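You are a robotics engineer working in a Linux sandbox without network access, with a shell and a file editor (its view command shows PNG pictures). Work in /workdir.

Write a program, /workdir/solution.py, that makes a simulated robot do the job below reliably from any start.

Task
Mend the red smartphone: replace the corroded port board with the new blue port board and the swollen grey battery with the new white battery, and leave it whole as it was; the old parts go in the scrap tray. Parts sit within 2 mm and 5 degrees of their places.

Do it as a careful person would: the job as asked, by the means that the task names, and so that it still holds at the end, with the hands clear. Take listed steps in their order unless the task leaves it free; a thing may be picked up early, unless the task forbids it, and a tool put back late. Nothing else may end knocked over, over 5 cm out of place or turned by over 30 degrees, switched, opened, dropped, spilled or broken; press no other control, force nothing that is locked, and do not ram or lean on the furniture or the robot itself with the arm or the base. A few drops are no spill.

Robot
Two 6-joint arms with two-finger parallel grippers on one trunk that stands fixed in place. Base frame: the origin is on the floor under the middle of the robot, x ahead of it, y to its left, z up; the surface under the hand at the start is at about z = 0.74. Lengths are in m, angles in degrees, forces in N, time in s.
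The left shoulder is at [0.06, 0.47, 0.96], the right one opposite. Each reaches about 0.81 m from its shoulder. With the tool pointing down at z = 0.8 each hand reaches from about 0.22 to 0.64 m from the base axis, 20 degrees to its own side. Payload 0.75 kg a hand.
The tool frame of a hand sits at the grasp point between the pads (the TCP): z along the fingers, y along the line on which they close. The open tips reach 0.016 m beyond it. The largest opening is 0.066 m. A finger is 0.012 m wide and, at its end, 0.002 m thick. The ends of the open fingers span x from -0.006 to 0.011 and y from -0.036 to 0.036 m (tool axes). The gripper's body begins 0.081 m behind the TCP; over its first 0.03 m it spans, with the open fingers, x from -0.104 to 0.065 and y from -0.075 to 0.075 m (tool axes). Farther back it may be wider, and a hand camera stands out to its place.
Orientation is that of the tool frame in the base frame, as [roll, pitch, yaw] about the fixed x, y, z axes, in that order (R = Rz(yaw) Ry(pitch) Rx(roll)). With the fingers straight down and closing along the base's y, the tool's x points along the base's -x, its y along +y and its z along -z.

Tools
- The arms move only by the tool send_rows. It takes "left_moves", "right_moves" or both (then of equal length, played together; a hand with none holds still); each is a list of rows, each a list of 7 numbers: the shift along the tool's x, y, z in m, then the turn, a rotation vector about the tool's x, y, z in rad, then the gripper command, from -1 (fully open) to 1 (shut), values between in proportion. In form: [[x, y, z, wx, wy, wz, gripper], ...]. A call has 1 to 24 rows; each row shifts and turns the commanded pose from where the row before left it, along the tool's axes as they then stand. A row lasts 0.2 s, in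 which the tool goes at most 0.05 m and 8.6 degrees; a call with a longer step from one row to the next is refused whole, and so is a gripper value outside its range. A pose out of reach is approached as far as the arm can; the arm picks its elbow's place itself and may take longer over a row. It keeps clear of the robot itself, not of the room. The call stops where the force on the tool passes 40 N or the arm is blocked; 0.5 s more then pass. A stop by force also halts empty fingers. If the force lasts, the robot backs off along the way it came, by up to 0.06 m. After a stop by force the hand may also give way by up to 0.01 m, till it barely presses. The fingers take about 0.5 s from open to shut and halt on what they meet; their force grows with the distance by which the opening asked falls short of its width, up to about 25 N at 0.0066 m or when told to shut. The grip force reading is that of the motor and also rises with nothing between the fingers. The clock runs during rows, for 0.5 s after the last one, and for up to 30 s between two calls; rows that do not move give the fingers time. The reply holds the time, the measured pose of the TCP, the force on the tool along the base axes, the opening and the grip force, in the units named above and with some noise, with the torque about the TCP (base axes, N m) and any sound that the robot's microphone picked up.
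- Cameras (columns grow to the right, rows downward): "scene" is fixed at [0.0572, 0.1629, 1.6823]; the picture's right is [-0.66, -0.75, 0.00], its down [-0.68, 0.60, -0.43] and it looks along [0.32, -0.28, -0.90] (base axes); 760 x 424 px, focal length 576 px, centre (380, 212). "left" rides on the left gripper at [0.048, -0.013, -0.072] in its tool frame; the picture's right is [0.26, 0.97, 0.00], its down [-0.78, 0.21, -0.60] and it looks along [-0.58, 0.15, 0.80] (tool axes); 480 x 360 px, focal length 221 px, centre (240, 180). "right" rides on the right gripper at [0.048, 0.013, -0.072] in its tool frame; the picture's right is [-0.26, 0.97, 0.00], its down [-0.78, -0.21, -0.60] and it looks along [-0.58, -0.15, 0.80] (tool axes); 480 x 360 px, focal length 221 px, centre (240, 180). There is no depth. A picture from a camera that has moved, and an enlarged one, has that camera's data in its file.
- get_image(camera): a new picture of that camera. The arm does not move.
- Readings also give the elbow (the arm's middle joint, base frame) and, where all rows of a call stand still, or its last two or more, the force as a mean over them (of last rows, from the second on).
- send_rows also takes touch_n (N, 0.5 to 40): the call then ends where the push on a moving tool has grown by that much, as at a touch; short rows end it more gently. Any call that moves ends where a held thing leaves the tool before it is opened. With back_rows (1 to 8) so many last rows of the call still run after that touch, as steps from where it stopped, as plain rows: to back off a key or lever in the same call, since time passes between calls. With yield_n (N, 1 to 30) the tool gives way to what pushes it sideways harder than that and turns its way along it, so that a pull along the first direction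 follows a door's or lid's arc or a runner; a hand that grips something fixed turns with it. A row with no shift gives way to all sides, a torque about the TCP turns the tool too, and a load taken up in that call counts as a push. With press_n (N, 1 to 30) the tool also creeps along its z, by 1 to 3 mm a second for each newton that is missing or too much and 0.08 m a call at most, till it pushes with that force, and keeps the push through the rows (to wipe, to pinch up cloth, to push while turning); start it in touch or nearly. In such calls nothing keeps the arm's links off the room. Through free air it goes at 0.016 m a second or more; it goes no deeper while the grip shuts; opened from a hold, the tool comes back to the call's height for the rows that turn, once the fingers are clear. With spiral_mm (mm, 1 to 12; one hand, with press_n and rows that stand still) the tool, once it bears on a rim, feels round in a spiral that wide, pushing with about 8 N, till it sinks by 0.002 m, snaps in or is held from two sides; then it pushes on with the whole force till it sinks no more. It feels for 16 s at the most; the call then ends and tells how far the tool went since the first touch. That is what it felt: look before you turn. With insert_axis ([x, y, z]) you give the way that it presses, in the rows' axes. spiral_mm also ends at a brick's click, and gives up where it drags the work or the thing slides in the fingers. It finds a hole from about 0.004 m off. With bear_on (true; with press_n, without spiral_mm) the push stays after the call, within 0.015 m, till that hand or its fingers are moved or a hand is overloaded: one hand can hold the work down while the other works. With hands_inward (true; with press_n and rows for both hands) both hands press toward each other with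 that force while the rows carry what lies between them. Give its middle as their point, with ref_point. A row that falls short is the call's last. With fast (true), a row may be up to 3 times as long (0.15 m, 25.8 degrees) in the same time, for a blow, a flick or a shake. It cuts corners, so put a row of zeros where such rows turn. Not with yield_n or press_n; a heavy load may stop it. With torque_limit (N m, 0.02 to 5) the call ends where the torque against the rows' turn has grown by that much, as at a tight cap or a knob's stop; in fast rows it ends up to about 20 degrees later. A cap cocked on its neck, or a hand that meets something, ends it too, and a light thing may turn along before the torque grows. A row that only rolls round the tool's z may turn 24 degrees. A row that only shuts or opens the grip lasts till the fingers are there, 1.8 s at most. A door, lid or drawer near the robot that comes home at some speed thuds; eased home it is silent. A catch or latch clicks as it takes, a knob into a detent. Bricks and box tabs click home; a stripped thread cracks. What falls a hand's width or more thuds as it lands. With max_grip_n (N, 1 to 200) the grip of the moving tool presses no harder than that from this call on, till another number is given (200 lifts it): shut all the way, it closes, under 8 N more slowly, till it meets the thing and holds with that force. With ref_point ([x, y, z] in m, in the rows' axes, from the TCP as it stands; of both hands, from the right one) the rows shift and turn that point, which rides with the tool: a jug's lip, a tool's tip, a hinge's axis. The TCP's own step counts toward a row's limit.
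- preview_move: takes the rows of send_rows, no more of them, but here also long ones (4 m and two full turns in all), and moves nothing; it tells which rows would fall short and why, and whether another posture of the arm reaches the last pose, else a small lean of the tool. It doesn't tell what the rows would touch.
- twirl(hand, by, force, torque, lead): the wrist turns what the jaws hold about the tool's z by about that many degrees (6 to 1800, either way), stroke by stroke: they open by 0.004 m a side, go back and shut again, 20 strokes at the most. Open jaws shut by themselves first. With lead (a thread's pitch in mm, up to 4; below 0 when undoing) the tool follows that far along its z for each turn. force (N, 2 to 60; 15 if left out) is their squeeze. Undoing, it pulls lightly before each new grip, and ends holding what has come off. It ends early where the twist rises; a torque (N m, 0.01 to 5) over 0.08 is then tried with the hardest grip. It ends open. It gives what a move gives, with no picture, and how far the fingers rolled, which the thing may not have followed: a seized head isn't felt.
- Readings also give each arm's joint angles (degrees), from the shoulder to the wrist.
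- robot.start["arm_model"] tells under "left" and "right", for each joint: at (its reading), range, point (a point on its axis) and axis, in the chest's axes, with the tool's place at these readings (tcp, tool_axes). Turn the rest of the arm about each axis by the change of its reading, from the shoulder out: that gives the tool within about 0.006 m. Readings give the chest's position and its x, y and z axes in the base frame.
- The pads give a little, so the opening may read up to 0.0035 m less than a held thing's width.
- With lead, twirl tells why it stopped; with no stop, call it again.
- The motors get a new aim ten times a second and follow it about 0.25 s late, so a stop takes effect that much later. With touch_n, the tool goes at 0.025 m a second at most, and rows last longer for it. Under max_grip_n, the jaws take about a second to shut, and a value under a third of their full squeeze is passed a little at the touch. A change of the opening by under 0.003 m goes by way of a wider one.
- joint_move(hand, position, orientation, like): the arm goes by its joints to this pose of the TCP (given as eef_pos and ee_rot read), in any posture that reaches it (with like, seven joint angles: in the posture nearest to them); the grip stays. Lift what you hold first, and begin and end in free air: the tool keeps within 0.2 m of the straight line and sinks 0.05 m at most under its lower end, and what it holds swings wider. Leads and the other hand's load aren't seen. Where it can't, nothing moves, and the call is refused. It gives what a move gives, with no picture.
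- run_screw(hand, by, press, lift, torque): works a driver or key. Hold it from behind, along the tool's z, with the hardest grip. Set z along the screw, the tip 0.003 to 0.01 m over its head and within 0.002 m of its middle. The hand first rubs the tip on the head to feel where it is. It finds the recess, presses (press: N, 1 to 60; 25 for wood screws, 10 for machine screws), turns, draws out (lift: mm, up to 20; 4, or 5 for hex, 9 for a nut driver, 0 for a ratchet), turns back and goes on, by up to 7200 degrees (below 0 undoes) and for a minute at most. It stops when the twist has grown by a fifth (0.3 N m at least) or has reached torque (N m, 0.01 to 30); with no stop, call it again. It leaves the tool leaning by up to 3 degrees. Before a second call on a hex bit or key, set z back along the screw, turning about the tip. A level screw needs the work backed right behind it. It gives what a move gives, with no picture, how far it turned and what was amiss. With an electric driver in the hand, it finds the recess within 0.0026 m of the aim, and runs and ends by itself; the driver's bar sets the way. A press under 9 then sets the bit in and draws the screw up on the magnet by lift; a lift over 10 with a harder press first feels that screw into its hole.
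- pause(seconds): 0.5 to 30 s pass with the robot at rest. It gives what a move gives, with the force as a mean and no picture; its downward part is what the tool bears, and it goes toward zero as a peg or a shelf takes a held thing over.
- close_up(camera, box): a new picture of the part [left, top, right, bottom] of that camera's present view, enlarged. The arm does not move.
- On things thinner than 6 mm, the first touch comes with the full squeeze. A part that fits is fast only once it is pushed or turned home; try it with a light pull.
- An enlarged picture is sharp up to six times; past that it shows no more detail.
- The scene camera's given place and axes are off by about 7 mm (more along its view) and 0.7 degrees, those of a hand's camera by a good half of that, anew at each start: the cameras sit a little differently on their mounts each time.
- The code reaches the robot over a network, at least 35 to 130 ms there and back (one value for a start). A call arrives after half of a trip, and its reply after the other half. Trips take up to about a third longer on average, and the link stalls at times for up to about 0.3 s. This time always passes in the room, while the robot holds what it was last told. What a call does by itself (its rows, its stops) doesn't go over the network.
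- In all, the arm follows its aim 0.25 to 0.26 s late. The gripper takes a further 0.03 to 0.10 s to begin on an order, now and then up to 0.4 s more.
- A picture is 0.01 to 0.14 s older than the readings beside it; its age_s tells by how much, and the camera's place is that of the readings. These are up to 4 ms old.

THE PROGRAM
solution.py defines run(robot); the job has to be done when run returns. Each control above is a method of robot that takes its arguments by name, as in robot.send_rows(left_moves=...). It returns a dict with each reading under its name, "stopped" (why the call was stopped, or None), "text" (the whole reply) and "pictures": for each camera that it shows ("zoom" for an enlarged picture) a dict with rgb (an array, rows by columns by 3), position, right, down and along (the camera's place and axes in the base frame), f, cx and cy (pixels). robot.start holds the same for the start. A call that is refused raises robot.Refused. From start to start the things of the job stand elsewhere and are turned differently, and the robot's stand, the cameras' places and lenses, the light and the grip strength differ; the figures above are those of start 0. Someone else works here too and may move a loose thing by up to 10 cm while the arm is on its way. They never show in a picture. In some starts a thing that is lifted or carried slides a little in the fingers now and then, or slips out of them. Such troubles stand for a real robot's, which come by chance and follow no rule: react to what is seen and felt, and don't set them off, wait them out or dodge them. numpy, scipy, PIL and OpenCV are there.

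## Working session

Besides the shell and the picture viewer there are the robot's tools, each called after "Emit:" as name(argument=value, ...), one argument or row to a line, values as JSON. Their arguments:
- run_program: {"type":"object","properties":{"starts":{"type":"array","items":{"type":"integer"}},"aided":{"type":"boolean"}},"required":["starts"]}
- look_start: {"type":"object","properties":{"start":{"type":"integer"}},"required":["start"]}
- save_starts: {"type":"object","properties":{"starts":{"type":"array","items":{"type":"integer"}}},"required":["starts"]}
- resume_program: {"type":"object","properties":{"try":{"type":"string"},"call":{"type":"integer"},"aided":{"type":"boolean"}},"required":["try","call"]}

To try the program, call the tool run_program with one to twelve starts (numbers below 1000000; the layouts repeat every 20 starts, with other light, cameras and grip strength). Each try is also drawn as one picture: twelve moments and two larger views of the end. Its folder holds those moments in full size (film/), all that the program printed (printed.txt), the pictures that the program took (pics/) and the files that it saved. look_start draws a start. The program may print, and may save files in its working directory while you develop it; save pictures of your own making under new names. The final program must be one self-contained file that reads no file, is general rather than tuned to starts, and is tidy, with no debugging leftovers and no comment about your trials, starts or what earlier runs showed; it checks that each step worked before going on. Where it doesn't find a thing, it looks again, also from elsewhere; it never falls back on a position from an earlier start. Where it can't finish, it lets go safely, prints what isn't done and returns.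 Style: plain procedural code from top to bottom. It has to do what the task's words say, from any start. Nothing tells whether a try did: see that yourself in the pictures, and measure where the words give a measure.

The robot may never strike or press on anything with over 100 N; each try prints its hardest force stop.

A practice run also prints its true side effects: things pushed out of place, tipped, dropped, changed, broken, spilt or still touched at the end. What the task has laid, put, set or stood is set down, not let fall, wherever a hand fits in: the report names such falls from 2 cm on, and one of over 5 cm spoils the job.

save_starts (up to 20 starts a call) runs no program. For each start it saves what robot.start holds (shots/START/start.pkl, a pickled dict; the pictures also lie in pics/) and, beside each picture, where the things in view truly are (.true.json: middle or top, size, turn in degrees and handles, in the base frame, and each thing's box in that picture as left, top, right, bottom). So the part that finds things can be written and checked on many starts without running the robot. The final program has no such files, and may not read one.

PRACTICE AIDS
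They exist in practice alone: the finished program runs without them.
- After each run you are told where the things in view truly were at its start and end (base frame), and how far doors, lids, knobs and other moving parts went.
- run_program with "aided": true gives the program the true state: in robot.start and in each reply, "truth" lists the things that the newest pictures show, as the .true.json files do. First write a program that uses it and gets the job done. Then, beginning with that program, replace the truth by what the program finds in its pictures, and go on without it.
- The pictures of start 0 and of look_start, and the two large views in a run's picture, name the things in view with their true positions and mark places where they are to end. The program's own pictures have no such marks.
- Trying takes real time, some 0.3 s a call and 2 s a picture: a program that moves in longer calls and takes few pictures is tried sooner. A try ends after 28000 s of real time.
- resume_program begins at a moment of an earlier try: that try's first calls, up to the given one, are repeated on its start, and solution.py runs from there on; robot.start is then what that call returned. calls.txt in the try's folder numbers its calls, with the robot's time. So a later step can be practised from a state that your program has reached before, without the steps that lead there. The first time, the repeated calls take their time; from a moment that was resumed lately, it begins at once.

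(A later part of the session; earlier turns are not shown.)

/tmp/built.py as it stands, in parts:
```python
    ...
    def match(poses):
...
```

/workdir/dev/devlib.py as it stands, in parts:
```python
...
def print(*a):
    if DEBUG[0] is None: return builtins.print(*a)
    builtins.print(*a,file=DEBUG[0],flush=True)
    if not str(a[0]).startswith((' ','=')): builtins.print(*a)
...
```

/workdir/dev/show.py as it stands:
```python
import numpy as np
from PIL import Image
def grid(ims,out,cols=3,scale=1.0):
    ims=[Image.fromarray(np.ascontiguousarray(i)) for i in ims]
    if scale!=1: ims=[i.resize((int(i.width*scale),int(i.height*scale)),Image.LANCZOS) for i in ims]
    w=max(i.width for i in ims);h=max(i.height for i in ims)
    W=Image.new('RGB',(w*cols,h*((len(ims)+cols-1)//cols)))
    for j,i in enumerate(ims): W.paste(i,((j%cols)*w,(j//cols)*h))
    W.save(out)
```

```bash
cd /workdir; grep -n "swollen" runs/026_start72/debug.txt | head -50; cat dev/logs.py
```

```text
51:== c98 swollen battery in the tray
56:   m58 c107 swollen battery  True 58 0.51 [29.47  0.41 26.32  0.63 -1.69  0.94] 
60:   m62 c112 swollen battery  False 55 0.48 [29.37  0.58 26.56  0.58 -1.51  0.82] 
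61:trouble with the swollen battery: the swollen battery is no longer where it was
62:== c114 swollen battery in the tray
65:   m66 c119 swollen battery  False 52 0.46 [27.74  0.63 27.12  1.18 -2.83  1.55] 
68:the swollen battery is not where it was; searching
69:   m72 c127 swollen battery  True 57 0.5 [28.9   0.44 26.96  1.02 -1.72  1.19] like 0.97
70:   m73 c127 swollen battery  True 57 0.5 [28.9   0.44 26.96  1.02 -1.72  1.19] like 0.97
73:   m77 c132 swollen battery  False 53 0.46 [27.71  0.71 27.37  1.22 -2.87  1.54] 
75:   m80 c138 swollen battery  False 46 0.47 [29.48  0.88 26.32  0.36 -1.55  0.76] 
76:   m81 c138 swollen battery  False 46 0.47 [29.48  0.88 26.32  0.36 -1.55  0.76] 
77:   m82 c138 swollen battery  False 0 0.0 [ 24.15 -12.99   3.     0.     0.   -87.75] 
78:   m85 c144 swollen battery  True 43 0.56 [28.85 -0.3  26.77  1.55 -1.35  1.95] like 0.94
79:   m86 c144 swollen battery  True 43 0.56 [28.85 -0.3  26.77  1.55 -1.35  1.95] like 0.94
82:   m90 c149 swollen battery  False 55 0.5 [22.27  0.2  26.08  0.9  -0.28  0.41] 
83:   m93 c155 swollen battery  True 60 0.54 [28.59  2.3  28.8   1.91 -1.7   0.62] like 0.95
84:   m94 c155 swollen battery  True 60 0.54 [28.59  2.3  28.8   1.91 -1.7   0.62] like 0.95
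87:   m98 c160 swollen battery  False 56 0.49 [25.81  1.16 28.7   3.49 -4.43  2.2 ] 
88:   m101 c166 swollen battery  False 42 0.37 [157.49 -70.32   9.48   5.07   6.24  82.22] 
89:   m102 c166 swollen battery  False 42 0.37 [157.49 -70.32   9.48   5.07   6.24  82.22] 
90:   m103 c167 swollen battery  False 47 0.41 [172.06 -38.85   7.4    8.03  -5.24   8.86] 
91:   m106 c173 swollen battery  True 60 0.53 [28.49  0.44 27.05  0.62 -1.2   1.03] like 0.90
92:   m107 c173 swollen battery  True 60 0.53 [28.49  0.44 27.05  0.62 -1.2   1.03] like 0.90
96:   m111 c178 swollen battery  False 56 0.49 [27.7   0.65 27.35  1.26 -2.88  1.55] 
97:   m114 c184 swollen battery  False 26 0.31 [185.59 -83.41  -3.88 -17.67  12.66  74.66] 
98:   m115 c184 swollen battery  False 26 0.31 [185.59 -83.41  -3.88 -17.67  12.66  74.66] 
99:   m116 c185 swollen battery  False 47 0.41 [174.4  -41.42   1.66  -4.7    2.43  -5.86] 
100:   m118 c188 swollen battery  False 25 0.57 [43.11 -8.6  17.91 -5.29  3.9  -7.35] like 0.00
101:   m119 c189 swollen battery  False 45 0.39 [165.17 110.38   1.88  -2.18  -2.1   94.03] 
102:   m122 c195 swollen battery  False 29 0.35 [152.18 -80.96  12.8    7.4   -0.34  12.61] 
103:   m123 c195 swollen battery  False 29 0.35 [152.18 -80.96  12.8    7.4   -0.34  12.61] 
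104:   m124 c196 swollen battery  False 50 0.44 [ 157.79 -142.05   10.37   -8.99    5.6    80.16] 
105:trouble with the swollen battery: the swollen battery was not found
106:== c197 swollen battery in the tray
109:   m128 c202 swollen battery  False 55 0.48 [29.31  0.44 26.58  0.76 -1.62  0.99] 
112:the swollen battery is not where it was; searching
113:   m134 c211 swollen battery  True 58 0.51 [28.92  0.44 27.02  0.96 -1.66  1.15] like 0.97
114:   m135 c211 swollen battery  True 58 0.51 [28.92  0.44 27.02  0.96 -1.66  1.15] like 0.97
117:   m139 c216 swollen battery  False 54 0.47 [27.71  0.7  27.28  1.2  -2.85  1.53] 
118:   m142 c222 swollen battery  True 54 0.56 [30.01  0.58 25.8   0.14 -1.67  0.43] like 0.94
119:   m143 c222 swollen battery  True 54 0.56 [30.01  0.58 25.8   0.14 -1.67  0.43] like 0.94
122:   m147 c227 swollen battery  False 54 0.47 [29.36  0.5  26.68  0.86 -1.76  1.04] 
123:   m150 c233 swollen battery  True 46 0.59 [28.66 -0.26 26.94  1.49 -1.32  1.88] like 0.94
124:   m151 c233 swollen battery  True 46 0.59 [28.66 -0.26 26.94  1.49 -1.32  1.88] like 0.94
127:   m155 c238 swollen battery  False 53 0.46 [27.76  0.71 27.25  1.17 -2.82  1.49] 
128:   m158 c244 swollen battery  True 61 0.54 [28.53  2.16 28.45  1.61 -1.99  0.79] like 0.95
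129:   m159 c244 swollen battery  True 61 0.54 [28.53  2.16 28.45  1.61 -1.99  0.79] like 0.95
132:   m163 c249 swollen battery  False 56 0.49 [26.02  1.08 28.38  3.11 -4.39  2.17] 
133:   m166 c255 swollen battery  False 46 0.4 [149.99 -86.87  16.4   -3.76  10.48  -5.46] 
import sys; sys.path.insert(0,'/workdir/dev')
from devlib import *
import devlib
from show import grid
def load(run): return pickle.load(open(f'/workdir/runs/{run}/log.pkl','rb'))
def thaw(e):
    d=dict(e['state']);a=SimpleNamespace(**d);a.things=make_things()
    for k,p in d['places'].items(): getattr(a.things,k).place=p
    for k,p in d.get('faces',{}).items(): getattr(a.things,k).face=p
    a.held=getattr(a.things,d['held'][0]) if d['held'] else None
    a.lens=unpack(e['lens']);return a
def u8(v,g=0.7): return np.clip(255*(np.maximum(v.rgb,0)/255)**g,0,255).astype('u1')
def replay(e,expected=None,spread=None,args=None):
    a=thaw(e);th=getattr(a.things,e['thing']);z=[unpack(v) for v in e['zooms']]
    devlib.zoom=lambda *x,**k:z[0] if z else a.lens
    r=devlib._measure(a,th,e['expected'] if expected is None else expected,e['spread'] if spread is None else spread,*(e['args'] if args is None else args))
    return a,th,(z[0] if z else a.lens),r and r.place
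def overlay(a,th,v):
    S=a.seen;E=edges_of(th,inv(S.pose)[:3,3]);im=u8(v)
    X=apply(S.pose,E[:,:3]);vis=~hidden(X,occluders(a,th))&in_view(v,X)
    for j,p in enumerate(project(v,X)):
        if vis[j]: cv2.circle(im,tuple(np.round(p).astype(int).tolist()),1,(0,255,0) if hasattr(S,"edges") and (np.abs(S.edges[:,:3]-E[j,:3]).sum(1)<1e-6).any() else (255,0,255),-1)
    return im
def picture(e):
    if e['kind']=='locate':
        a=thaw(e);im=draw(a.lens,mat_edges(),inv(e['T']))
    else:
        a,th,v,r=replay(e);im=overlay(a,th,v)
    return im
if __name__=='__main__':
    ims=[]
    for arg in sys.argv[1:]:
        run,idx=arg.split(':');L=load(run)
        for i in idx.split(','):
            raw=i.endswith('r');e=L[int(i.rstrip('r'))];im=u8(unpack(e['lens'])) if raw else picture(e)
            cv2.putText(im,f'{run} {i}',(4,14),0,0.5,(255,255,0),1);ims.append(im)
    grid(ims,'/workdir/pics/a.png',min(4,len(ims)))
```

```bash
cd /workdir; sed -n 40,62p runs/026_start72/debug.txt; echo ...; grep -n "hold\|picked\|TEST" runs/026_start72/debug.txt; cd dev; python3 logs.py 026_start72:55,58,58r,57
```

```text
   m42 c70 back cover  True 88 0.61 [16.86  0.29 22.94 -2.95  0.28 -0.02] like 0.84
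  hold c70 right lean 0 open 66.0 way (0, 0.0) True [0.  0.  1.5]
   m45 c76 back cover  True 80 0.65 [16.19  0.26 22.95 -2.43  0.15 -0.07] like 0.82
  !c82 ['heard: pop']
   m47 c84 back cover HELD True 73 0.63 [21.36 -0.15 36.33  0.02  0.41  0.04] 
  picked c84 [-5.46  0.08  1.28] 59.1
   l48 c87 right True 35 0.97 jump [ 1.73 -0.1   0.09] tip [  -2.77 -234.6    43.34]
   m50 c90 back cover HELD True 61 0.56 [  -5.93 -234.      7.27    0.23   -0.47    0.04] 
  bear c94 -1.5
   m52 c98 back cover  True 76 0.61 [   0.09 -235.45    0.33    0.29   -0.06    0.04] like 0.82
=> c98 True [ 0.09 -0.45  0.33  0.29 -0.06  0.04]
== c98 swollen battery in the tray
   l53 c101 right True 126 0.91 jump [-1.14  0.11 -1.43] tip [23.6   2.26 46.47]
   m54 c102 phone  True 95 0.61 [30.49  0.18 -0.02  0.12  0.17 -0.14] 
   m56 c106 phone  True 94 0.51 [39.47  0.12 -0.04  0.02  0.09 -0.08] 
   m57 c106 phone  True 94 0.51 [39.47  0.12 -0.04  0.02  0.09 -0.08] 
   m58 c107 swollen battery  True 58 0.51 [29.47  0.41 26.32  0.63 -1.69  0.94] 
  hold c107 right lean 24 open 61 way (0, 0.0) True [0.   0.   1.75]
   m60 c111 phone  True 76 0.54 [33.92  0.19 -0.04 -0.04  0.08 -0.14] 
   m61 c111 phone  False 25 0.2 [25.22  1.39  0.43 -0.05  0.03 -1.28] 
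   m62 c112 swollen battery  False 55 0.48 [29.37  0.58 26.56  0.58 -1.51  0.82] 
trouble with the swollen battery: the swollen battery is no longer where it was
== c114 swollen battery in the tray
...
5:TEST FOOL phone [32.0, 93.0] -19
41:  hold c70 right lean 0 open 66.0 way (0, 0.0) True [0.  0.  1.5]
45:  picked c84 [-5.46  0.08  1.28] 59.1
57:  hold c107 right lean 24 open 61 way (0, 0.0) True [0.   0.   1.75]
263:  hold c500 right lean 20 open 61 way (0, -13.25) False [-13.25   0.     0.23]
312:  hold c593 right lean 24 open 61 way (0, 0.0) True [0.   0.   1.75]
337:  hold c637 right lean 20 open 61 way (0, -26.5) False [-26.5    0.     1.03]
342:  picked c652 [-24.31  -6.23   0.59] 49.0
```

View /workdir/pics/a.png

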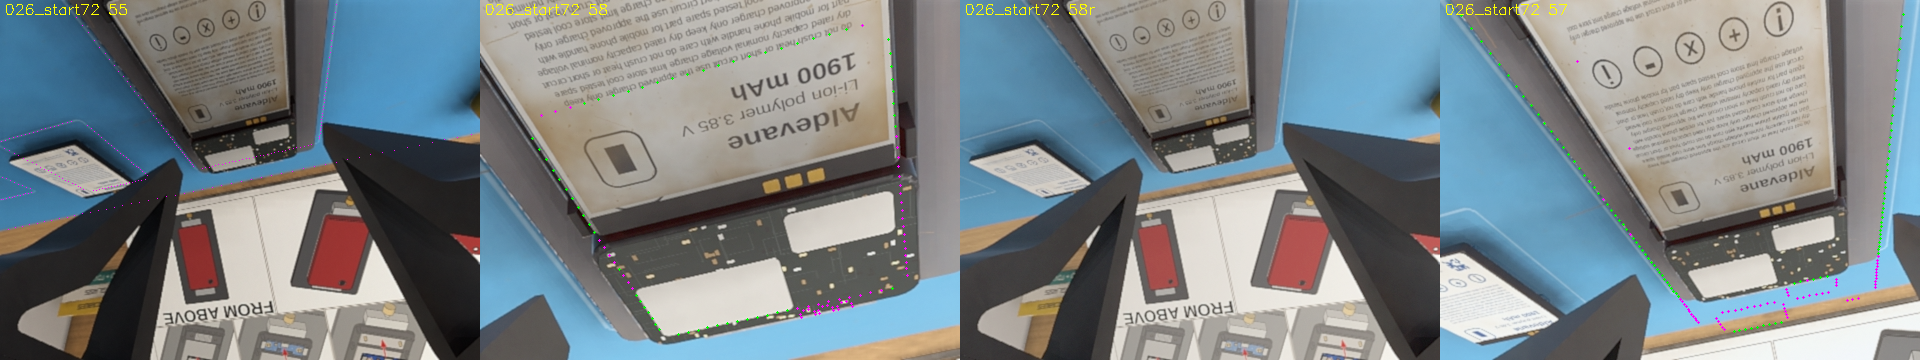

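```bash
cd /workdir; sed -n 1,40p runs/026_start72/debug.txt; echo; grep -n -A28 "FOOL phone" runs/026_start81/debug.txt | head -90; ls runs/026_start81
```

```text
   m0 c5 back cover  True 124 0.98 [14.27  0.33 21.7  -0.63  1.21  0.51] 
   l1 c7 right True 358 0.81 jump [-3.54 -0.66  0.12] tip [-72.25  -1.28 168.92]
   l3 c11 right True 323 0.85 jump [ 1.74 -0.77 -0.69] tip [ -88.26 -120.75  130.18]
   l4 c13 right True 264 0.88 jump [-1.79  1.64 -0.28] tip [ -32.45 -148.95  108.99]
TEST FOOL phone [32.0, 93.0] -19
== c18 back cover aside
   l6 c22 left True 284 0.86 jump [ 7.52  0.32 -4.36] tip [-71.15  42.54 165.53]
   l7 c24 left True 165 0.82 jump [ 2.05 -0.43 -0.01] tip [-87.7  119.8  130.62]
   l8 c26 left True 71 0.87 jump [-2.21  0.9  -0.25] tip [-31.6  152.88 109.06]
   l10 c33 left False 13 0.5 jump [0. 0. 0.] tip [ 9.25 92.58 50.83]
   m11 c33 phone  False 0 0.0 [ 31.68  92.54   0.     0.     0.   -19.13] 
   m12 c33 phone  False 6 0.06 [ 46.06 100.48  -0.43   0.01   0.06 -12.29] 
   m13 c33 back cover  False 16 0.12 [ 37.27  98.53  23.23  -0.39   0.47 -13.04] 
   l14 c34 left False 11 0.46 jump [0. 0. 0.] tip [ 9.25 92.58 50.83]
   m15 c34 phone  False 0 0.0 [ 31.68  92.54   0.     0.     0.   -19.13] 
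   m16 c34 phone  False 6 0.06 [ 46.   100.59  -0.45   0.01   0.06 -12.25] 
   l17 c36 left True 32 0.74 jump [ 1.62 -0.52  2.29] tip [-15.67  90.67  46.96]
   m18 c36 phone  False 0 0.0 [ 31.73  92.69   0.03  -0.     0.   -19.15] 
   m19 c36 phone  False 7 0.05 [ 47.21  99.65   0.03  -0.01  -0.05 -11.74] 
the phone is not where it was; searching
   l20 c38 left False 31 0.44 jump [0. 0. 0.] tip [ 1.47 93.32 88.92]
   l21 c41 left False 33 0.45 jump [0. 0. 0.] tip [ 1.81 93.01 89.82]
   m22 c42 phone  False 46 0.22 [155.93 125.34   3.27  -5.04   0.82 -88.75] 
   m23 c42 phone  False 46 0.22 [155.93 125.34   3.27  -5.04   0.82 -88.75] 
   m25 c45 phone  False 42 0.14 [ 52.79 193.25   7.44  -0.34   1.23  -0.36] 
   l26 c47 left True 111 0.83 jump [-1.17  0.08 -0.28] tip [-40.46  42.58  90.69]
   m27 c48 phone  False 106 0.41 [49.07  0.29  0.95  1.28 -0.24 -0.14] 
   m29 c51 phone  False 82 0.37 [166.35 193.33  -0.31  -3.01  -2.82 -92.85] 
   m31 c54 phone  False 73 0.33 [156.63   6.32   7.69  -3.36  -1.56 -91.69] 
   m33 c57 phone  True 109 0.56 [32.51  0.99  3.83 -1.87  1.28 -0.7 ] 
   l34 c59 left True 63 0.9 jump [-1.02 -0.92 -0.76] tip [-16.67   2.61  44.36]
   m35 c60 phone  True 60 0.68 [31.53  0.18 -0.23 -0.01 -0.01 -0.09] 
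   m36 c61 phone  True 60 0.68 [31.33  0.14 -0.33 -0.01  0.06 -0.15] 
   m38 c64 phone  True 72 0.73 [32.49  0.68 -0.52 -0.    0.02  0.01] 
   m39 c64 phone  False 19 0.2 [27.91 -1.   -1.04  0.01 -0.09  3.47] 
   m40 c65 back cover  True 72 0.58 [22.87  0.79 22.55  0.06  0.38  0.01] 
=> c65 False [ 22.87 235.79  22.55   0.06   0.38   0.  ]
== c65 back cover aside
   l41 c69 right True 176 0.99 jump [-1.02 -1.59 -1.47] tip [-1.61 -0.83 49.14]
   m42 c70 back cover  True 88 0.61 [16.86  0.29 22.94 -2.95  0.28 -0.02] like 0.84

8:TEST FOOL phone [1.0, 52.0] 5
9-== c21 back cover aside
10-   l7 c23 right False 54 0.52 jump [0. 0. 0.] tip [-20.91  51.7   50.12]
11-   m8 c23 phone  False 0 0.0 [ 1.12 52.12  0.    0.    0.    4.74] 
12-   m9 c23 phone  False 0 0.0 [ 1.87 61.22  0.    0.    0.   -0.48] 
13-   m10 c23 back cover  False 8 0.06 [ 7.72 50.76 23.41  0.19  0.09 -2.59] 
14-   l11 c24 right False 54 0.52 jump [0. 0. 0.] tip [-20.91  51.7   50.12]
15-   m12 c24 phone  False 0 0.0 [ 1.12 52.12  0.    0.    0.    4.74] 
16-   m13 c24 phone  False 0 0.0 [ 1.87 61.22  0.    0.    0.   -0.48] 
17-   l14 c26 right False 61 0.51 jump [0. 0. 0.] tip [-49.08  53.15  43.32]
18-   m15 c26 phone  False 9 0.08 [ 1.88 51.58 -0.47 -0.04 -0.09  5.06] 
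19-   m16 c26 phone  False 12 0.08 [-4.23 38.2   0.27  0.01  0.02 11.81] 
20-the phone is not where it was; searching
21-   l17 c28 right True 105 0.63 jump [ 2.51 -1.69  1.95] tip [-25.14  48.99  89.72]
22-   m19 c32 phone  False 62 0.32 [28.88  5.4   5.1  -8.34  3.94 -2.8 ] 
23-   m20 c32 phone  False 62 0.32 [28.88  5.4   5.1  -8.34  3.94 -2.8 ] 
24-   l21 c34 right True 164 0.74 jump [0.03 1.57 1.34] tip [-78.62  80.8   90.69]
25-   m22 c35 phone  False 74 0.44 [-1.61  0.78 -0.48 -0.78  1.06 -0.33] 
26-   m24 c38 phone  False 116 0.48 [-0.81 -0.45 -1.06 -0.43  0.83 -0.32] 
27-   l25 c40 right False 87 0.58 jump [0. 0. 0.] tip [-13.66  49.36  91.02]
28-   m26 c41 phone  False 54 0.3 [23.62  0.4   1.31 -1.02  2.05 -1.49] 
29-   m28 c44 phone  False 53 0.35 [-1.78 -1.31  1.69 -0.72 -0.05 -0.6 ] 
30-   l29 c46 right True 195 0.69 jump [-0.27  0.94  1.75] tip [-122.22   54.01  111.49]
31-   m30 c47 phone  False 84 0.39 [ 9.51  0.58  0.54  0.52  0.57 -0.07] 
32-   l31 c49 right False 60 0.52 jump [0. 0. 0.] tip [37.35 24.45 72.94]
33-   m32 c50 phone  False 71 0.48 [ 2.99  4.15  4.24 -2.14  3.71 -2.21] 
34-   m34 c53 phone  False 32 0.48 [ 18.91 214.4    3.55   0.54   1.5   88.71] 
35-   m36 c56 phone  False 52 0.49 [-7.42  0.06  3.8   0.43 -1.6  -0.36] 
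36-trouble with the back cover: the phone was not found
--
136:TEST FOOL phone [-6.0, -47.0] -14
137-== c255 corroded port board in the tray
138-   m145 c258 phone  False 13 0.05 [ -5.83 -46.79   0.21   0.06  -0.02 -13.12] 
139-   m146 c258 phone  False 18 0.08 [ -2.91 -59.05  -0.17  -0.02   0.04  -6.03] 
140-   m147 c258 corroded port board  False 21 0.17 [-52.54 -32.84  25.13   1.52   0.   -17.07] 
141-   m149 c259 phone  False 15 0.06 [ -5.73 -46.42   0.05  -0.02  -0.03 -13.15] 
142-   m150 c259 phone  False 11 0.05 [  3.82 -60.6    0.16  -0.02   0.03  -6.82] 
143-   m152 c261 phone  False 9 0.04 [ -5.8  -46.26   0.07   0.01  -0.01 -13.53] 
144-   m153 c261 phone  False 18 0.07 [ -3.12 -60.71   0.14   0.01  -0.    -6.79] 
145-the phone is not where it was; searching
146-   m155 c264 phone  True 264 0.87 [-0.24  0.18  0.35 -0.23  0.51 -0.16] 
147-   m157 c266 phone  True 237 0.88 [-0.25  0.54  0.09 -0.01  0.45 -0.1 ] 
148-   m159 c268 phone  True 247 0.91 [-0.24  0.52  0.08 -0.02  0.43 -0.1 ] 
149-   m160 c269 corroded port board  True 108 0.84 [-47.6    0.46  25.2    0.16  -0.18  -0.04] 
150-  hold c269 left lean 4 open 63 way (0, 0) True [ 0.    0.   -0.25]
151-   m162 c272 phone  True 222 0.85 [-0.18  0.51 -0.07  0.02  0.36 -0.14] 
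152-   m163 c273 corroded port board  True 107 0.84 [-47.56   0.43  25.23   0.07   0.01  -0.07] like 0.95
153-   m165 c285 corroded port board HELD True 99 0.76 [-47.34   0.12  38.89  -0.04  -1.02  -0.55] 
154-  picked c285 [-0.28 -0.17 -0.36] 50.9
155-   l166 c288 left False 13 1.0 jump [0. 0. 0.] tip [ 86.86 187.61  44.54]
156-   m167 c288 scrap tray  False 0 0.0 [ 96.75 190.9   -0.11   0.13   0.37  18.33] 
157-the scrap tray is not where it was; searching
158-   l168 c290 left False 13 0.93 jump [0. 0. 0.] tip [ 70.42 184.15  43.2 ]
159-   m169 c291 scrap tray  True 48 0.8 [ 42.81 214.79   1.57  -1.83   0.46  -0.  ] 
160-   l170 c293 left False 22 1.0 jump [0. 0. 0.] tip [ 28.18 212.99  43.92]
161-   m171 c294 scrap tray  True 90 0.83 [ 37.51 215.01  -1.11  -0.04   2.68  -0.03] 
162-   l172 c296 left False 24 1.0 jump [0. 0. 0.] tip [  6.8  214.25  43.3 ]
163-   l173 c298 left False 19 1.0 jump [0. 0. 0.] tip [  6.88 215.17  12.26]
164-   m174 c299 corroded port board HELD True 98 0.75 [  7.35 215.35  12.49   0.07   0.93   0.15] 
--
241:TEST FOOL phone [24.0, -33.0] 13
242-== c433 new battery in the phone
243-   m245 c437 new battery  False 11 0.1 [  34.12 -170.94    6.78   -0.1    -0.4    23.78] 
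244-the new battery is not where it was; searching
245-   m247 c440 new battery  True 79 0.92 [  56.03 -124.26    5.9     0.37   -0.06    0.14] 
246-   m249 c443 new battery  True 102 0.89 [  55.26 -124.9     6.23    0.09    0.08    0.05] 
247-  hold c443 right lean 0 open 61 way (0, 0.0) True [ 0.   0.  -0.3]
248-   m251 c447 new battery  True 102 0.89 [  55.3  -124.81    6.41    0.09    0.04    0.05] like 0.94
249-   m253 c456 new battery HELD True 85 0.88 [  55.   -125.23   21.37    0.04    0.14    0.25] 
250-  picked c456 [-0.71  0.19  0.35] 48.6
251-   m256 c461 phone  False 26 0.19 [ 24.47 -31.42  -0.67   0.01   0.06  13.64] 
252-   m257 c461 phone  False 5 0.04 [ 35.14 -25.03  -0.    -0.    -0.    20.26] 
253-   m259 c463 phone  False 11 0.06 [ 22.51 -32.58  -0.57   0.05  -0.    12.92] 
254-   m260 c463 phone  False 13 0.07 [ 14.48 -30.13  -0.11   0.03  -0.01  15.15] 
255-the phone is not where it was; searching
256-   m262 c466 phone  False 22 0.38 [-81.27  -2.84   8.86  -2.89  -0.82  -0.84] 
257-   m264 c468 phone  True 196 0.96 [-0.1   0.66  0.09 -0.17  0.33 -0.19] 
258-   m266 c470 phone  True 187 0.99 [-0.04  0.58 -0.   -0.08  0.17 -0.24] 
259-   m269 c476 phone  True 133 0.98 [ 0.11  0.65  0.06 -0.08  0.17 -0.16] 
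260-   m270 c477 new battery HELD True 85 0.88 [-4.32  3.32 37.63  0.27  0.03 -0.08] 
261-  w c477 [ 0.35  2.61 12.96  0.35 -0.14  0.08]
262-   m272 c483 phone  True 141 1.0 [ 0.22  0.58  0.07 -0.16  0.2  -0.29] 
263-   m273 c484 new battery HELD True 79 0.81 [-5.25  0.8  24.86 -0.13  0.13 -0.27] 
264-  w c484 [-0.66  0.12  0.17  0.03 -0.07  0.02]
265-  bear c485 -3
266-   m275 c486 phone  True 141 1.0 [ 0.2   0.59  0.02 -0.22  0.16 -0.29] 
267-   m276 c487 new battery HELD True 81 0.84 [-5.14  0.93 24.75 -0.14  0.04 -0.26] 
268-  w c487 [-0.52  0.22  0.12  0.08 -0.12  0.03]
269-  bear c488 -1.5
calls.txt
debug.txt
film
film.png
lag.pkl
log.pkl
pics
printed.txt
solution.py
trace.pkl
```

```bash
cd /workdir; grep -n -A50 "FOOL phone" runs/026_start79/debug.txt | tail -70; grep -h "not where" runs/0[0-2]*_start*/printed.txt | grep -v "^$" | sort | uniq -c; grep -l "phone is not where" runs/*/printed.txt
```

```text
170:TEST FOOL phone [-25.0, -45.0] 3
171-== c365 back cover in the phone
172-   m164 c368 back cover  True 144 1.0 [  -2.23 -234.43    0.15    0.11   -0.18   -0.06] like 0.98
173-  hold c368 right lean 0 open 66.0 way (0, 0.0) True [0.  0.  1.5]
174-   m167 c374 back cover  True 120 0.98 [  -1.85 -234.45    0.16   -0.25    0.13   -0.11] like 0.97
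175-   m169 c384 back cover HELD True 109 1.0 [  -3.69 -235.54   12.95   -0.28    0.79   -0.1 ] 
176-  picked c384 [-0.09  0.19  1.45] 58.8
177-   m172 c389 phone  False 0 0.0 [-25.21 -44.91   0.    -0.     0.     3.38] 
178-   m173 c389 phone  False 9 0.22 [-36.88 -52.13  -0.1    0.    -0.01   1.95] 
179-   m175 c391 phone  False 6 0.07 [-26.74 -43.83  -0.53  -0.05   0.05   3.67] 
180-   m176 c391 phone  False 13 0.09 [-15.27 -48.96   0.34   0.04  -0.08   1.66] 
181-the phone is not where it was; searching
182-   m178 c394 phone  False 18 0.19 [-26.62 -52.65   4.3    1.9    0.35   0.41] 
183-   m180 c397 phone  True 119 0.79 [ 0.48 -0.21 -0.47 -0.24 -0.17  0.27] 
184-   m182 c399 phone  True 76 1.0 [ 0.07 -0.2  -0.05 -0.01  0.06  0.21] 
185-trouble with the back cover: the place is out of the arm's reach
186-   m185 c406 back cover HELD True 109 1.0 [   0.37 -236.02    8.27   -0.03   -0.19   -0.14] 
187-  bear c409 -1.5
188-== c411 back cover in the phone
189-   m187 c415 phone  True 203 0.99 [-0.01 -0.2  -0.07 -0.08  0.19  0.22] 
190-   m189 c418 back cover  True 144 1.0 [  -0.55 -235.08    0.05    0.09   -0.13    0.47] like 0.98
191-  hold c418 right lean 16 open 66.0 way (0, 0.0) True [0.   0.   2.89]
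192-   m192 c424 back cover  True 117 0.96 [   0.15 -235.05    0.46   -0.12    0.25    0.45] like 0.99
193-   m194 c439 back cover HELD True 102 0.94 [  -0.51 -236.67   15.41   -0.38    0.39    0.33] 
194-  picked c439 [-0.18  0.23  3.78] 58.9
195-   m196 c443 phone  True 26 1.0 [-0.02 -0.27 -0.    0.    0.    0.16] 
196-   m198 c446 phone  True 24 1.0 [-0.02 -0.24  0.    0.   -0.    0.17] 
197-   m199 c447 back cover HELD True 101 0.93 [-0.86 -0.12 34.61 -0.21  0.16  0.44] 
198-  w c447 [-0.85  0.13 11.31 -0.21  0.16  0.27]
199-   m201 c463 phone  True 23 1.0 [-0.35 -0.26 -0.14 -0.01  0.04  0.13] 
200-   m202 c464 back cover HELD True 104 0.95 [ 0.07 -0.01 24.27  0.13 -0.12  0.13] 
201-  w c464 [ 0.06  0.25  1.11  0.14 -0.16  0.  ]
202-  !c465 ['heard: snap']
203-  bear c465 -3
204-   m204 c467 phone  True 52 1.0 [ 0.39 -0.19 -0.29  0.04  0.22  0.24] 
205-   m205 c468 back cover HELD True 102 0.94 [-0.32 -0.07 23.33 -0.03  0.01  0.02] 
206-  w c468 [-0.4   0.14  0.31 -0.06 -0.21 -0.22]
207-  bear c469 -1.5
208-   m207 c473 phone  True 91 1.0 [ 0.46 -0.3  -0.22  0.03  0.26  0.22] 
209-   m208 c474 back cover  True 117 0.96 [ 0.39 -0.18 23.33  0.03  0.47  0.1 ] like 0.99
210-  press c474 [0.32 0.25 0.24] True
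211-trouble with the back cover: the place is out of the arm's reach
212-== c476 back cover in the phone
213-   m210 c479 phone  True 107 0.99 [-0.02 -0.24 -0.13 -0.1   0.26  0.28] 
214-   m212 c481 phone  True 114 0.98 [ 0.02 -0.24 -0.1  -0.07  0.27  0.35] 
215-   m213 c482 back cover  True 70 0.95 [ 0.92 -0.41 22.83  0.57  0.94  0.  ] like 0.00
216-  press c482 [ 0.86 -0.36  0.99] True
217-trouble with the back cover: the place is out of the arm's reach
218-== c484 back cover in the phone
219-   m215 c487 phone  True 104 0.99 [-0.06 -0.19 -0.07 -0.1   0.19  0.32] 
220-   m217 c490 phone  True 105 0.98 [ 0.12 -0.28 -0.01 -0.08  0.21  0.29] 
     12 the back cover is not where it was; searching
      5 the corroded port board is not where it was; searching
     12 the new battery is not where it was; searching
      6 the new port board is not where it was; searching
     10 the phone is not where it was; searching
      7 the scrap tray is not where it was; searching
     24 the speaker bar is not where it was; searching
     31 the swollen battery is not where it was; searching
runs/018_start50/printed.txt
runs/026_start63/printed.txt
runs/026_start64/printed.txt
runs/026_start72/printed.txt
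runs/026_start79/printed.txt
runs/026_start81/printed.txt
```

```bash
cd /workdir; python3 - <<'E'
import glob,re,collections
d=collections.defaultdict(list)
for f in glob.glob('runs/02[35]_start*/debug.txt')+glob.glob('runs/019_start*/debug.txt'):
    seen=set()
    for l in open(f):
        m=re.match(r'\s+m(\d+) c\d+ (.*?) (HELD)? True (\d+) ([\d.]+)',l)
        if m and m[1]!='0' and m[2] not in seen and not m[3]:
            seen.add(m[2]);d[m[2]].append((float(m[5]),int(m[4])))
for k,v in d.items(): print(k,sorted(v)[:6],len(v))
E
grep -n -B12 -A12 "phone is not where" runs/018_start50/debug.txt | head -60; cat src/b_arm.py
```

```text
phone [(0.89, 94), (0.93, 115), (0.95, 125), (0.96, 117), (0.97, 105), (0.98, 115)] 30
back cover [(0.92, 133), (0.94, 136), (0.95, 137), (0.96, 138), (0.96, 138), (0.97, 139)] 30
swollen battery [(0.81, 92), (0.83, 95), (0.89, 101), (0.89, 101), (0.89, 102), (0.9, 103)] 30
scrap tray [(0.93, 96), (0.96, 72), (0.96, 74), (0.96, 109), (0.97, 72), (0.98, 58)] 30
speaker bar [(1.0, 84), (1.0, 84), (1.0, 84), (1.0, 84), (1.0, 84), (1.0, 84)] 30
corroded port board [(0.73, 108), (0.79, 101), (0.8, 102), (0.8, 102), (0.82, 105), (0.82, 109)] 30
new port board [(0.8, 121), (0.8, 121), (0.84, 127), (0.85, 129), (0.85, 129), (0.85, 129)] 30
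new battery [(0.89, 102), (0.89, 102), (0.89, 102), (0.89, 102), (0.89, 102), (0.9, 103)] 30
371-trouble with the back cover: the back cover has turned in the fingers
372-   m378 c887 back cover HELD True 104 0.94 [  -0.76 -234.5     7.34   -0.02   -0.08   -0.14] 
373-== c891 back cover in the phone
374-   m380 c895 back cover  True 142 0.99 [  -1.36 -235.14    0.35   -0.11   -0.15    0.4 ] like 0.99
375-  hold c895 right lean 0 open 66.0 way (0, 0) True [0.  0.  1.5]
376-   m383 c901 back cover  True 123 1.0 [  -1.15 -235.1     0.35   -0.22   -0.05    0.41] like 0.98
377-   m385 c912 back cover HELD True 104 0.95 [  -2.77 -235.23   16.13   -0.29    0.41    0.41] 
378-  picked c912 [1.18 0.14 0.86] 58.8
379-   m388 c917 phone  False 7 0.24 [27.63  0.18  0.01  0.    0.03  2.24] 
380-   m389 c917 phone  False 0 0.0 [23.47 -5.99  0.    0.    0.    1.17] 
381-   m391 c920 phone  False 6 0.16 [27.7  -0.89 -0.06 -0.    0.02  2.26] 
382-   m392 c920 phone  False 0 0.0 [17.4  -4.79  0.    0.    0.   -0.57] 
383:the phone is not where it was; searching
384-   m394 c922 phone  False 13 0.38 [ 4.03 -8.21  3.42  0.25 -0.62 -0.59] 
385-   m396 c925 phone  False 5 0.16 [-5.94 45.66  3.03 -1.04 -0.32 -0.53] 
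386-   m398 c927 phone  False 0 0.0 [ -9.04 -55.61   3.     0.     0.    -0.57] 
387-   l399 c929 right True 28 0.76 jump [ 1.32 -1.89 -2.51] tip [50.44 68.44 42.16]
388-   m400 c929 phone  False 11 0.11 [113.06  64.93  -3.95   4.54  -8.49  -1.56] 
389-   l401 c931 right True 74 1.0 jump [-0.87  1.21  0.95] tip [ 49.32 -66.67  45.87]
390-   m402 c932 phone  True 37 0.66 [ 91.44 -73.47  -1.23  -6.16  -6.58   2.55] 
391-   m404 c935 phone  True 76 0.97 [ 0.61 -0.05 -0.22  0.04 -0.09  0.39] 
392-   m406 c938 phone  True 62 0.95 [ 0.51 -0.24 -0.08 -0.01  0.11  0.26] 
393-   m409 c944 phone  True 28 1.0 [ 0.5  -0.14  0.01  0.   -0.    0.26] 
394-   m410 c944 back cover HELD True 104 0.96 [ 2.12  0.54 36.82  0.14  0.07  0.17] 
395-  w c944 [ 1.63  0.67 13.51  0.13  0.07 -0.09]
# ---------------------------------------------------------------- arms

def make_arm(robot, side, things):
    start = robot.start
    model = start["arm_model"][side]
    joints = [0, 1, 3, 4, 5, 6]
    chest = pose(np.array(start["chest position"]) * 1000,
                 Rotation.from_matrix(np.array(start["chest axes"]).T).as_matrix())
    axes = np.array(model["axis"])[joints] @ chest[:3, :3].T
    arm = SimpleNamespace(
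        robot=robot, side=side, sign=1 if side == "left" else -1,
        home=np.radians(model["at"])[joints],
        points=apply(chest, np.array(model["point"])[joints] * 1000),
        axes=axes / np.linalg.norm(axes, axis=1, keepdims=True),
        tool=chest @ pose(np.array(model["tcp"]) * 1000,
                          Rotation.from_matrix(np.array(model["tool_axes"]).T).as_matrix()),
        things=things, latch=things.cover, held=None, mat=None, parked=False, ready=False,
        opening=FULL_OPENING, lean=0, trim=np.zeros(6),
        errors=np.zeros(18), spread=np.diag(ERROR_PRIOR ** 2))
    arm.q = arm.aim = arm.fixed_at = arm.home.copy()
    take_reading(arm, start)
    arm.mount = inv(arm.read) @ camera_pose(start["pictures"][side])
    arm.tip = inv(arm.mount) @ pose(TIP_IN_TOOL)
    return arm


def forward(arm, q):
    """Tool pose in the base frame and its Jacobian at these joint angles."""
    chain = np.eye(4)
    axes, points = [], []
    for axis, point, angle in zip(arm.axes, arm.points, q - arm.home):
        axes.append(chain[:3, :3] @ axis)
        points.append(apply(chain, point))
        rotation = turn(axis * angle)
        chain = chain @ pose(point - rotation @ point, rotation)
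    tool = chain @ arm.tool
    return tool, np.vstack([np.cross(axes, tool[:3, 3] - np.array(points)).T, np.transpose(axes)])


def inverse(arm, tool, q):
    """Joint angles nearest to q that bring the tool to this pose, or as near as they can."""
    q = q.copy()
    weight = np.array([1, 1, 1, 200, 200, 200])
    for _ in range(40):
        reached, jacobian = forward(arm, q)
        miss = gap(tool, reached) * weight
        if np.abs(miss).max() < 1e-3:
            break
        jacobian = jacobian * weight[:, None]
        step = np.linalg.solve(jacobian.T @ jacobian + np.eye(6), jacobian.T @ miss)
        q += step * min(1, 0.3 / (np.abs(step).max() + 1e-12))
        q[2] = max(q[2], STRAIGHTEST_ELBOW)
    return q


def take_reading(arm, reply):
    arm.read = pose(np.array(reply[arm.side + "_eef_pos"]) * 1000,
                    Rotation.from_euler("xyz", reply[arm.side + "_ee_rot"], degrees=True).as_matrix())
    arm.q = inverse(arm, arm.read, np.radians(reply[arm.side + "_joint angles"])[[0, 1, 3, 4, 5, 6]])
    arm.width = reply[arm.side + "_width"] * 1000
    listen(arm, reply)


def listen(arm, reply):
    """A snap tells that the latching part in work has caught, a pop that it has come free."""
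    for sound in re.findall(r"\b(snap|pop)\b", reply["text"]):
        arm.latch.latched = sound == "snap"


def camera_at(arm, q, errors=None):
    """Where the hand camera truly is in the mat frame, by the calibration so far."""
    errors = arm.errors if errors is None else errors
    return (twist(errors[6:12]) @ inv(arm.mat) @ forward(arm, q + errors[:6])[0]
            @ arm.mount @ twist(errors[12:]))


def tip_of(arm):
    return camera_at(arm, arm.q) @ arm.tip


def tool_for(arm, tip):
    """The true tool pose in the base frame for a pose of the fingertips in the mat frame."""
    return arm.mat @ inv(twist(arm.errors[6:12])) @ tip @ inv(arm.mount @ twist(arm.errors[12:]) @ arm.tip)


def joints_for(arm, tip, near):
    """The joint readings at which the fingertips truly have this pose."""
    return inverse(arm, tool_for(arm, tip), near + arm.errors[:6]) - arm.errors[:6]


def reaches(arm, tip, spare=18.0):
    """Whether the arm gets to a pose with so many mm to spare."""
    shoulder, elbow, wrist = arm.points[[1, 2, 4]]
    length = np.linalg.norm(elbow - shoulder) + np.linalg.norm(wrist - elbow)
    return np.linalg.norm(apply(tool_for(arm, tip) @ inv(arm.tool), wrist) - shoulder) < length - spare


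def send(arm, aims):
    """Send joint aims as rows, and take the reading."""
    command = forward(arm, arm.aim)[0]
    grip = float(np.clip(1 - 2 * arm.opening / FULL_OPENING, -1, 1))
    rows = []
    for aim in aims:
        start, end = command, forward(arm, aim)[0]
        step = gap(end, start)
        count = int(max(np.linalg.norm(step[:3]) / 45, np.linalg.norm(step[3:]) / 0.14)) + 1
        for index in range(1, count + 1):
            following = between(start, end, index / count)
            row = untwist(inv(command) @ following)
            rows.append([*map(float, row[:3] / 1000), *map(float, row[3:]), grip])
            command = following
    arm.aim = np.array(aims[-1])
    for first in range(0, len(rows), 24):
        reply = arm.robot.send_rows(**{arm.side + "_moves": rows[first:first + 24]})
        take_reading(arm, reply)
        if reply["stopped"]:
            arm.aim = arm.q
            require(False, reply["stopped"])


def anchor(arm, tool):
    """Go to an absolute pose, so that the commanded pose is known again."""
    angles = Rotation.from_matrix(tool[:3, :3]).as_euler("xyz", degrees=True)
    reply = arm.robot.joint_move(hand=arm.side, position=[float(v) for v in tool[:3, 3] / 1000],
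                                 orientation=[float(v) for v in angles])
    take_reading(arm, reply)
    arm.aim = inverse(arm, tool, arm.q)


def led(arm, q, way=np.zeros(6)):
    """The aim that holds each joint at q against gravity, and drags it against friction.

    `way` is -1, 0 or 1 for each joint."""
    tool, jacobian = forward(arm, q)
    sag = np.radians(jacobian[2] * SAG_PER_LEVER + SAG)
    return q + sag + arm.trim + way * (np.radians(FRICTION) + FRICTION_PER_SAG * np.abs(sag))


def glide(arm, path, learn=True):
    """Follow a path of joint angles. In free air, learn from where the joints come to rest."""
    points = [arm.q] + list(path)
    aims = []
    for last, point in zip(points, points[1:]):
        way = np.clip((point - last) * len(path) / 0.001, -1, 1)
        if not aims and len(path) > 1:
            aims.append(led(arm, last, 0.7 * way))
        aims.append(led(arm, point, way))
    if np.linalg.norm(gap(forward(arm, aims[-1])[0], forward(arm, arm.aim)[0])[:3]) < 3:
        aims.insert(0, aims[0] + (0, np.radians(0.35) * (-way[1] or 1), 0, 0, 0, 0))
    send(arm, aims + aims[-1:])
    if learn:
        dragged = np.abs(way) > 0.9
        dragged[3:5] = True
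        arm.trim = arm.trim + 0.2 * dragged * np.clip(points[-1] - arm.q, -0.005, 0.005)


def line_to(arm, tip, step=30.0):
    """Joint path that takes the fingertips straight to a pose, `step` mm a row."""
    start = tip_of(arm)
    way = gap(tip, start)
    count = int(max(np.linalg.norm(way[:3]) / step, np.linalg.norm(way[3:]) * 300 / step)) + 1
    path = [arm.q]
    for index in range(1, count + 1):
        path.append(joints_for(arm, between(start, tip, index / count), path[-1]))
    return path[1:]


def move(arm, tip, step=30.0, learn=True):
    require(reaches(arm, tip, 5), "the place is out of the arm's reach")
    glide(arm, line_to(arm, tip, step), learn)


def settle(arm, goal, across=0.6, height=0.8, angle=0.6, tries=14):
    """Nudge the fingertips until they are within these tolerances (mm, degrees) of a pose.

    The three big joints stick, so each is moved only when that is worth it."""
    scale = 1 / np.r_[across, across, height, np.radians([1.5 * angle, 1.5 * angle, angle])]
    stuck = np.zeros(6)
    for attempt in range(tries + 1):
        tip = tip_of(arm)
        miss = gap(goal, tip) * scale
        if max(np.hypot(*miss[:2]), *np.abs(miss[2:])) < 1:
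            return True
        if attempt == tries:
            return False
        jacobian = np.transpose([gap(camera_at(arm, arm.q + step) @ arm.tip, tip) / 1e-4
                                 for step in np.eye(6) * 1e-4]) * scale[:, None]
        options = []
        for choice in np.ndindex(2, 2, 2, 2):
            free = np.array([*choice[:3], 1, 1, choice[3]], bool)
            step = np.zeros(6)
            part = jacobian[:, free]
            step[free] = np.linalg.solve(part.T @ part + 500 * np.eye(free.sum()), part.T @ miss)
            cost = np.sum((miss - jacobian @ step) ** 2) + 0.3 * sum(choice[:3]) + 0.1 * choice[3]
            options.append((cost, tuple(step)))
        step = np.array(min(options)[1])
        before = arm.q
        extra = np.where(stuck * step > 0, stuck, 0)
        glide(arm, [before + step + extra])
        lazy = (np.abs(arm.q - before) < 0.3 * np.abs(step)) & BIG_JOINTS
        stuck = np.where(lazy, np.clip(extra + np.sign(step) * 0.0012, -0.005, 0.005), 0)


def bear(arm, aim, force):
    """Add a vertical force (N, upward) to an aim, spread over the joints so that it stays vertical."""
    send(arm, [aim + forward(arm, arm.q)[1][2] / 1000 * force / STIFFNESS] * 2)


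def set_opening(arm, opening):
    arm.opening = min(opening, FULL_OPENING)
    send(arm, [arm.aim] * 4)
```

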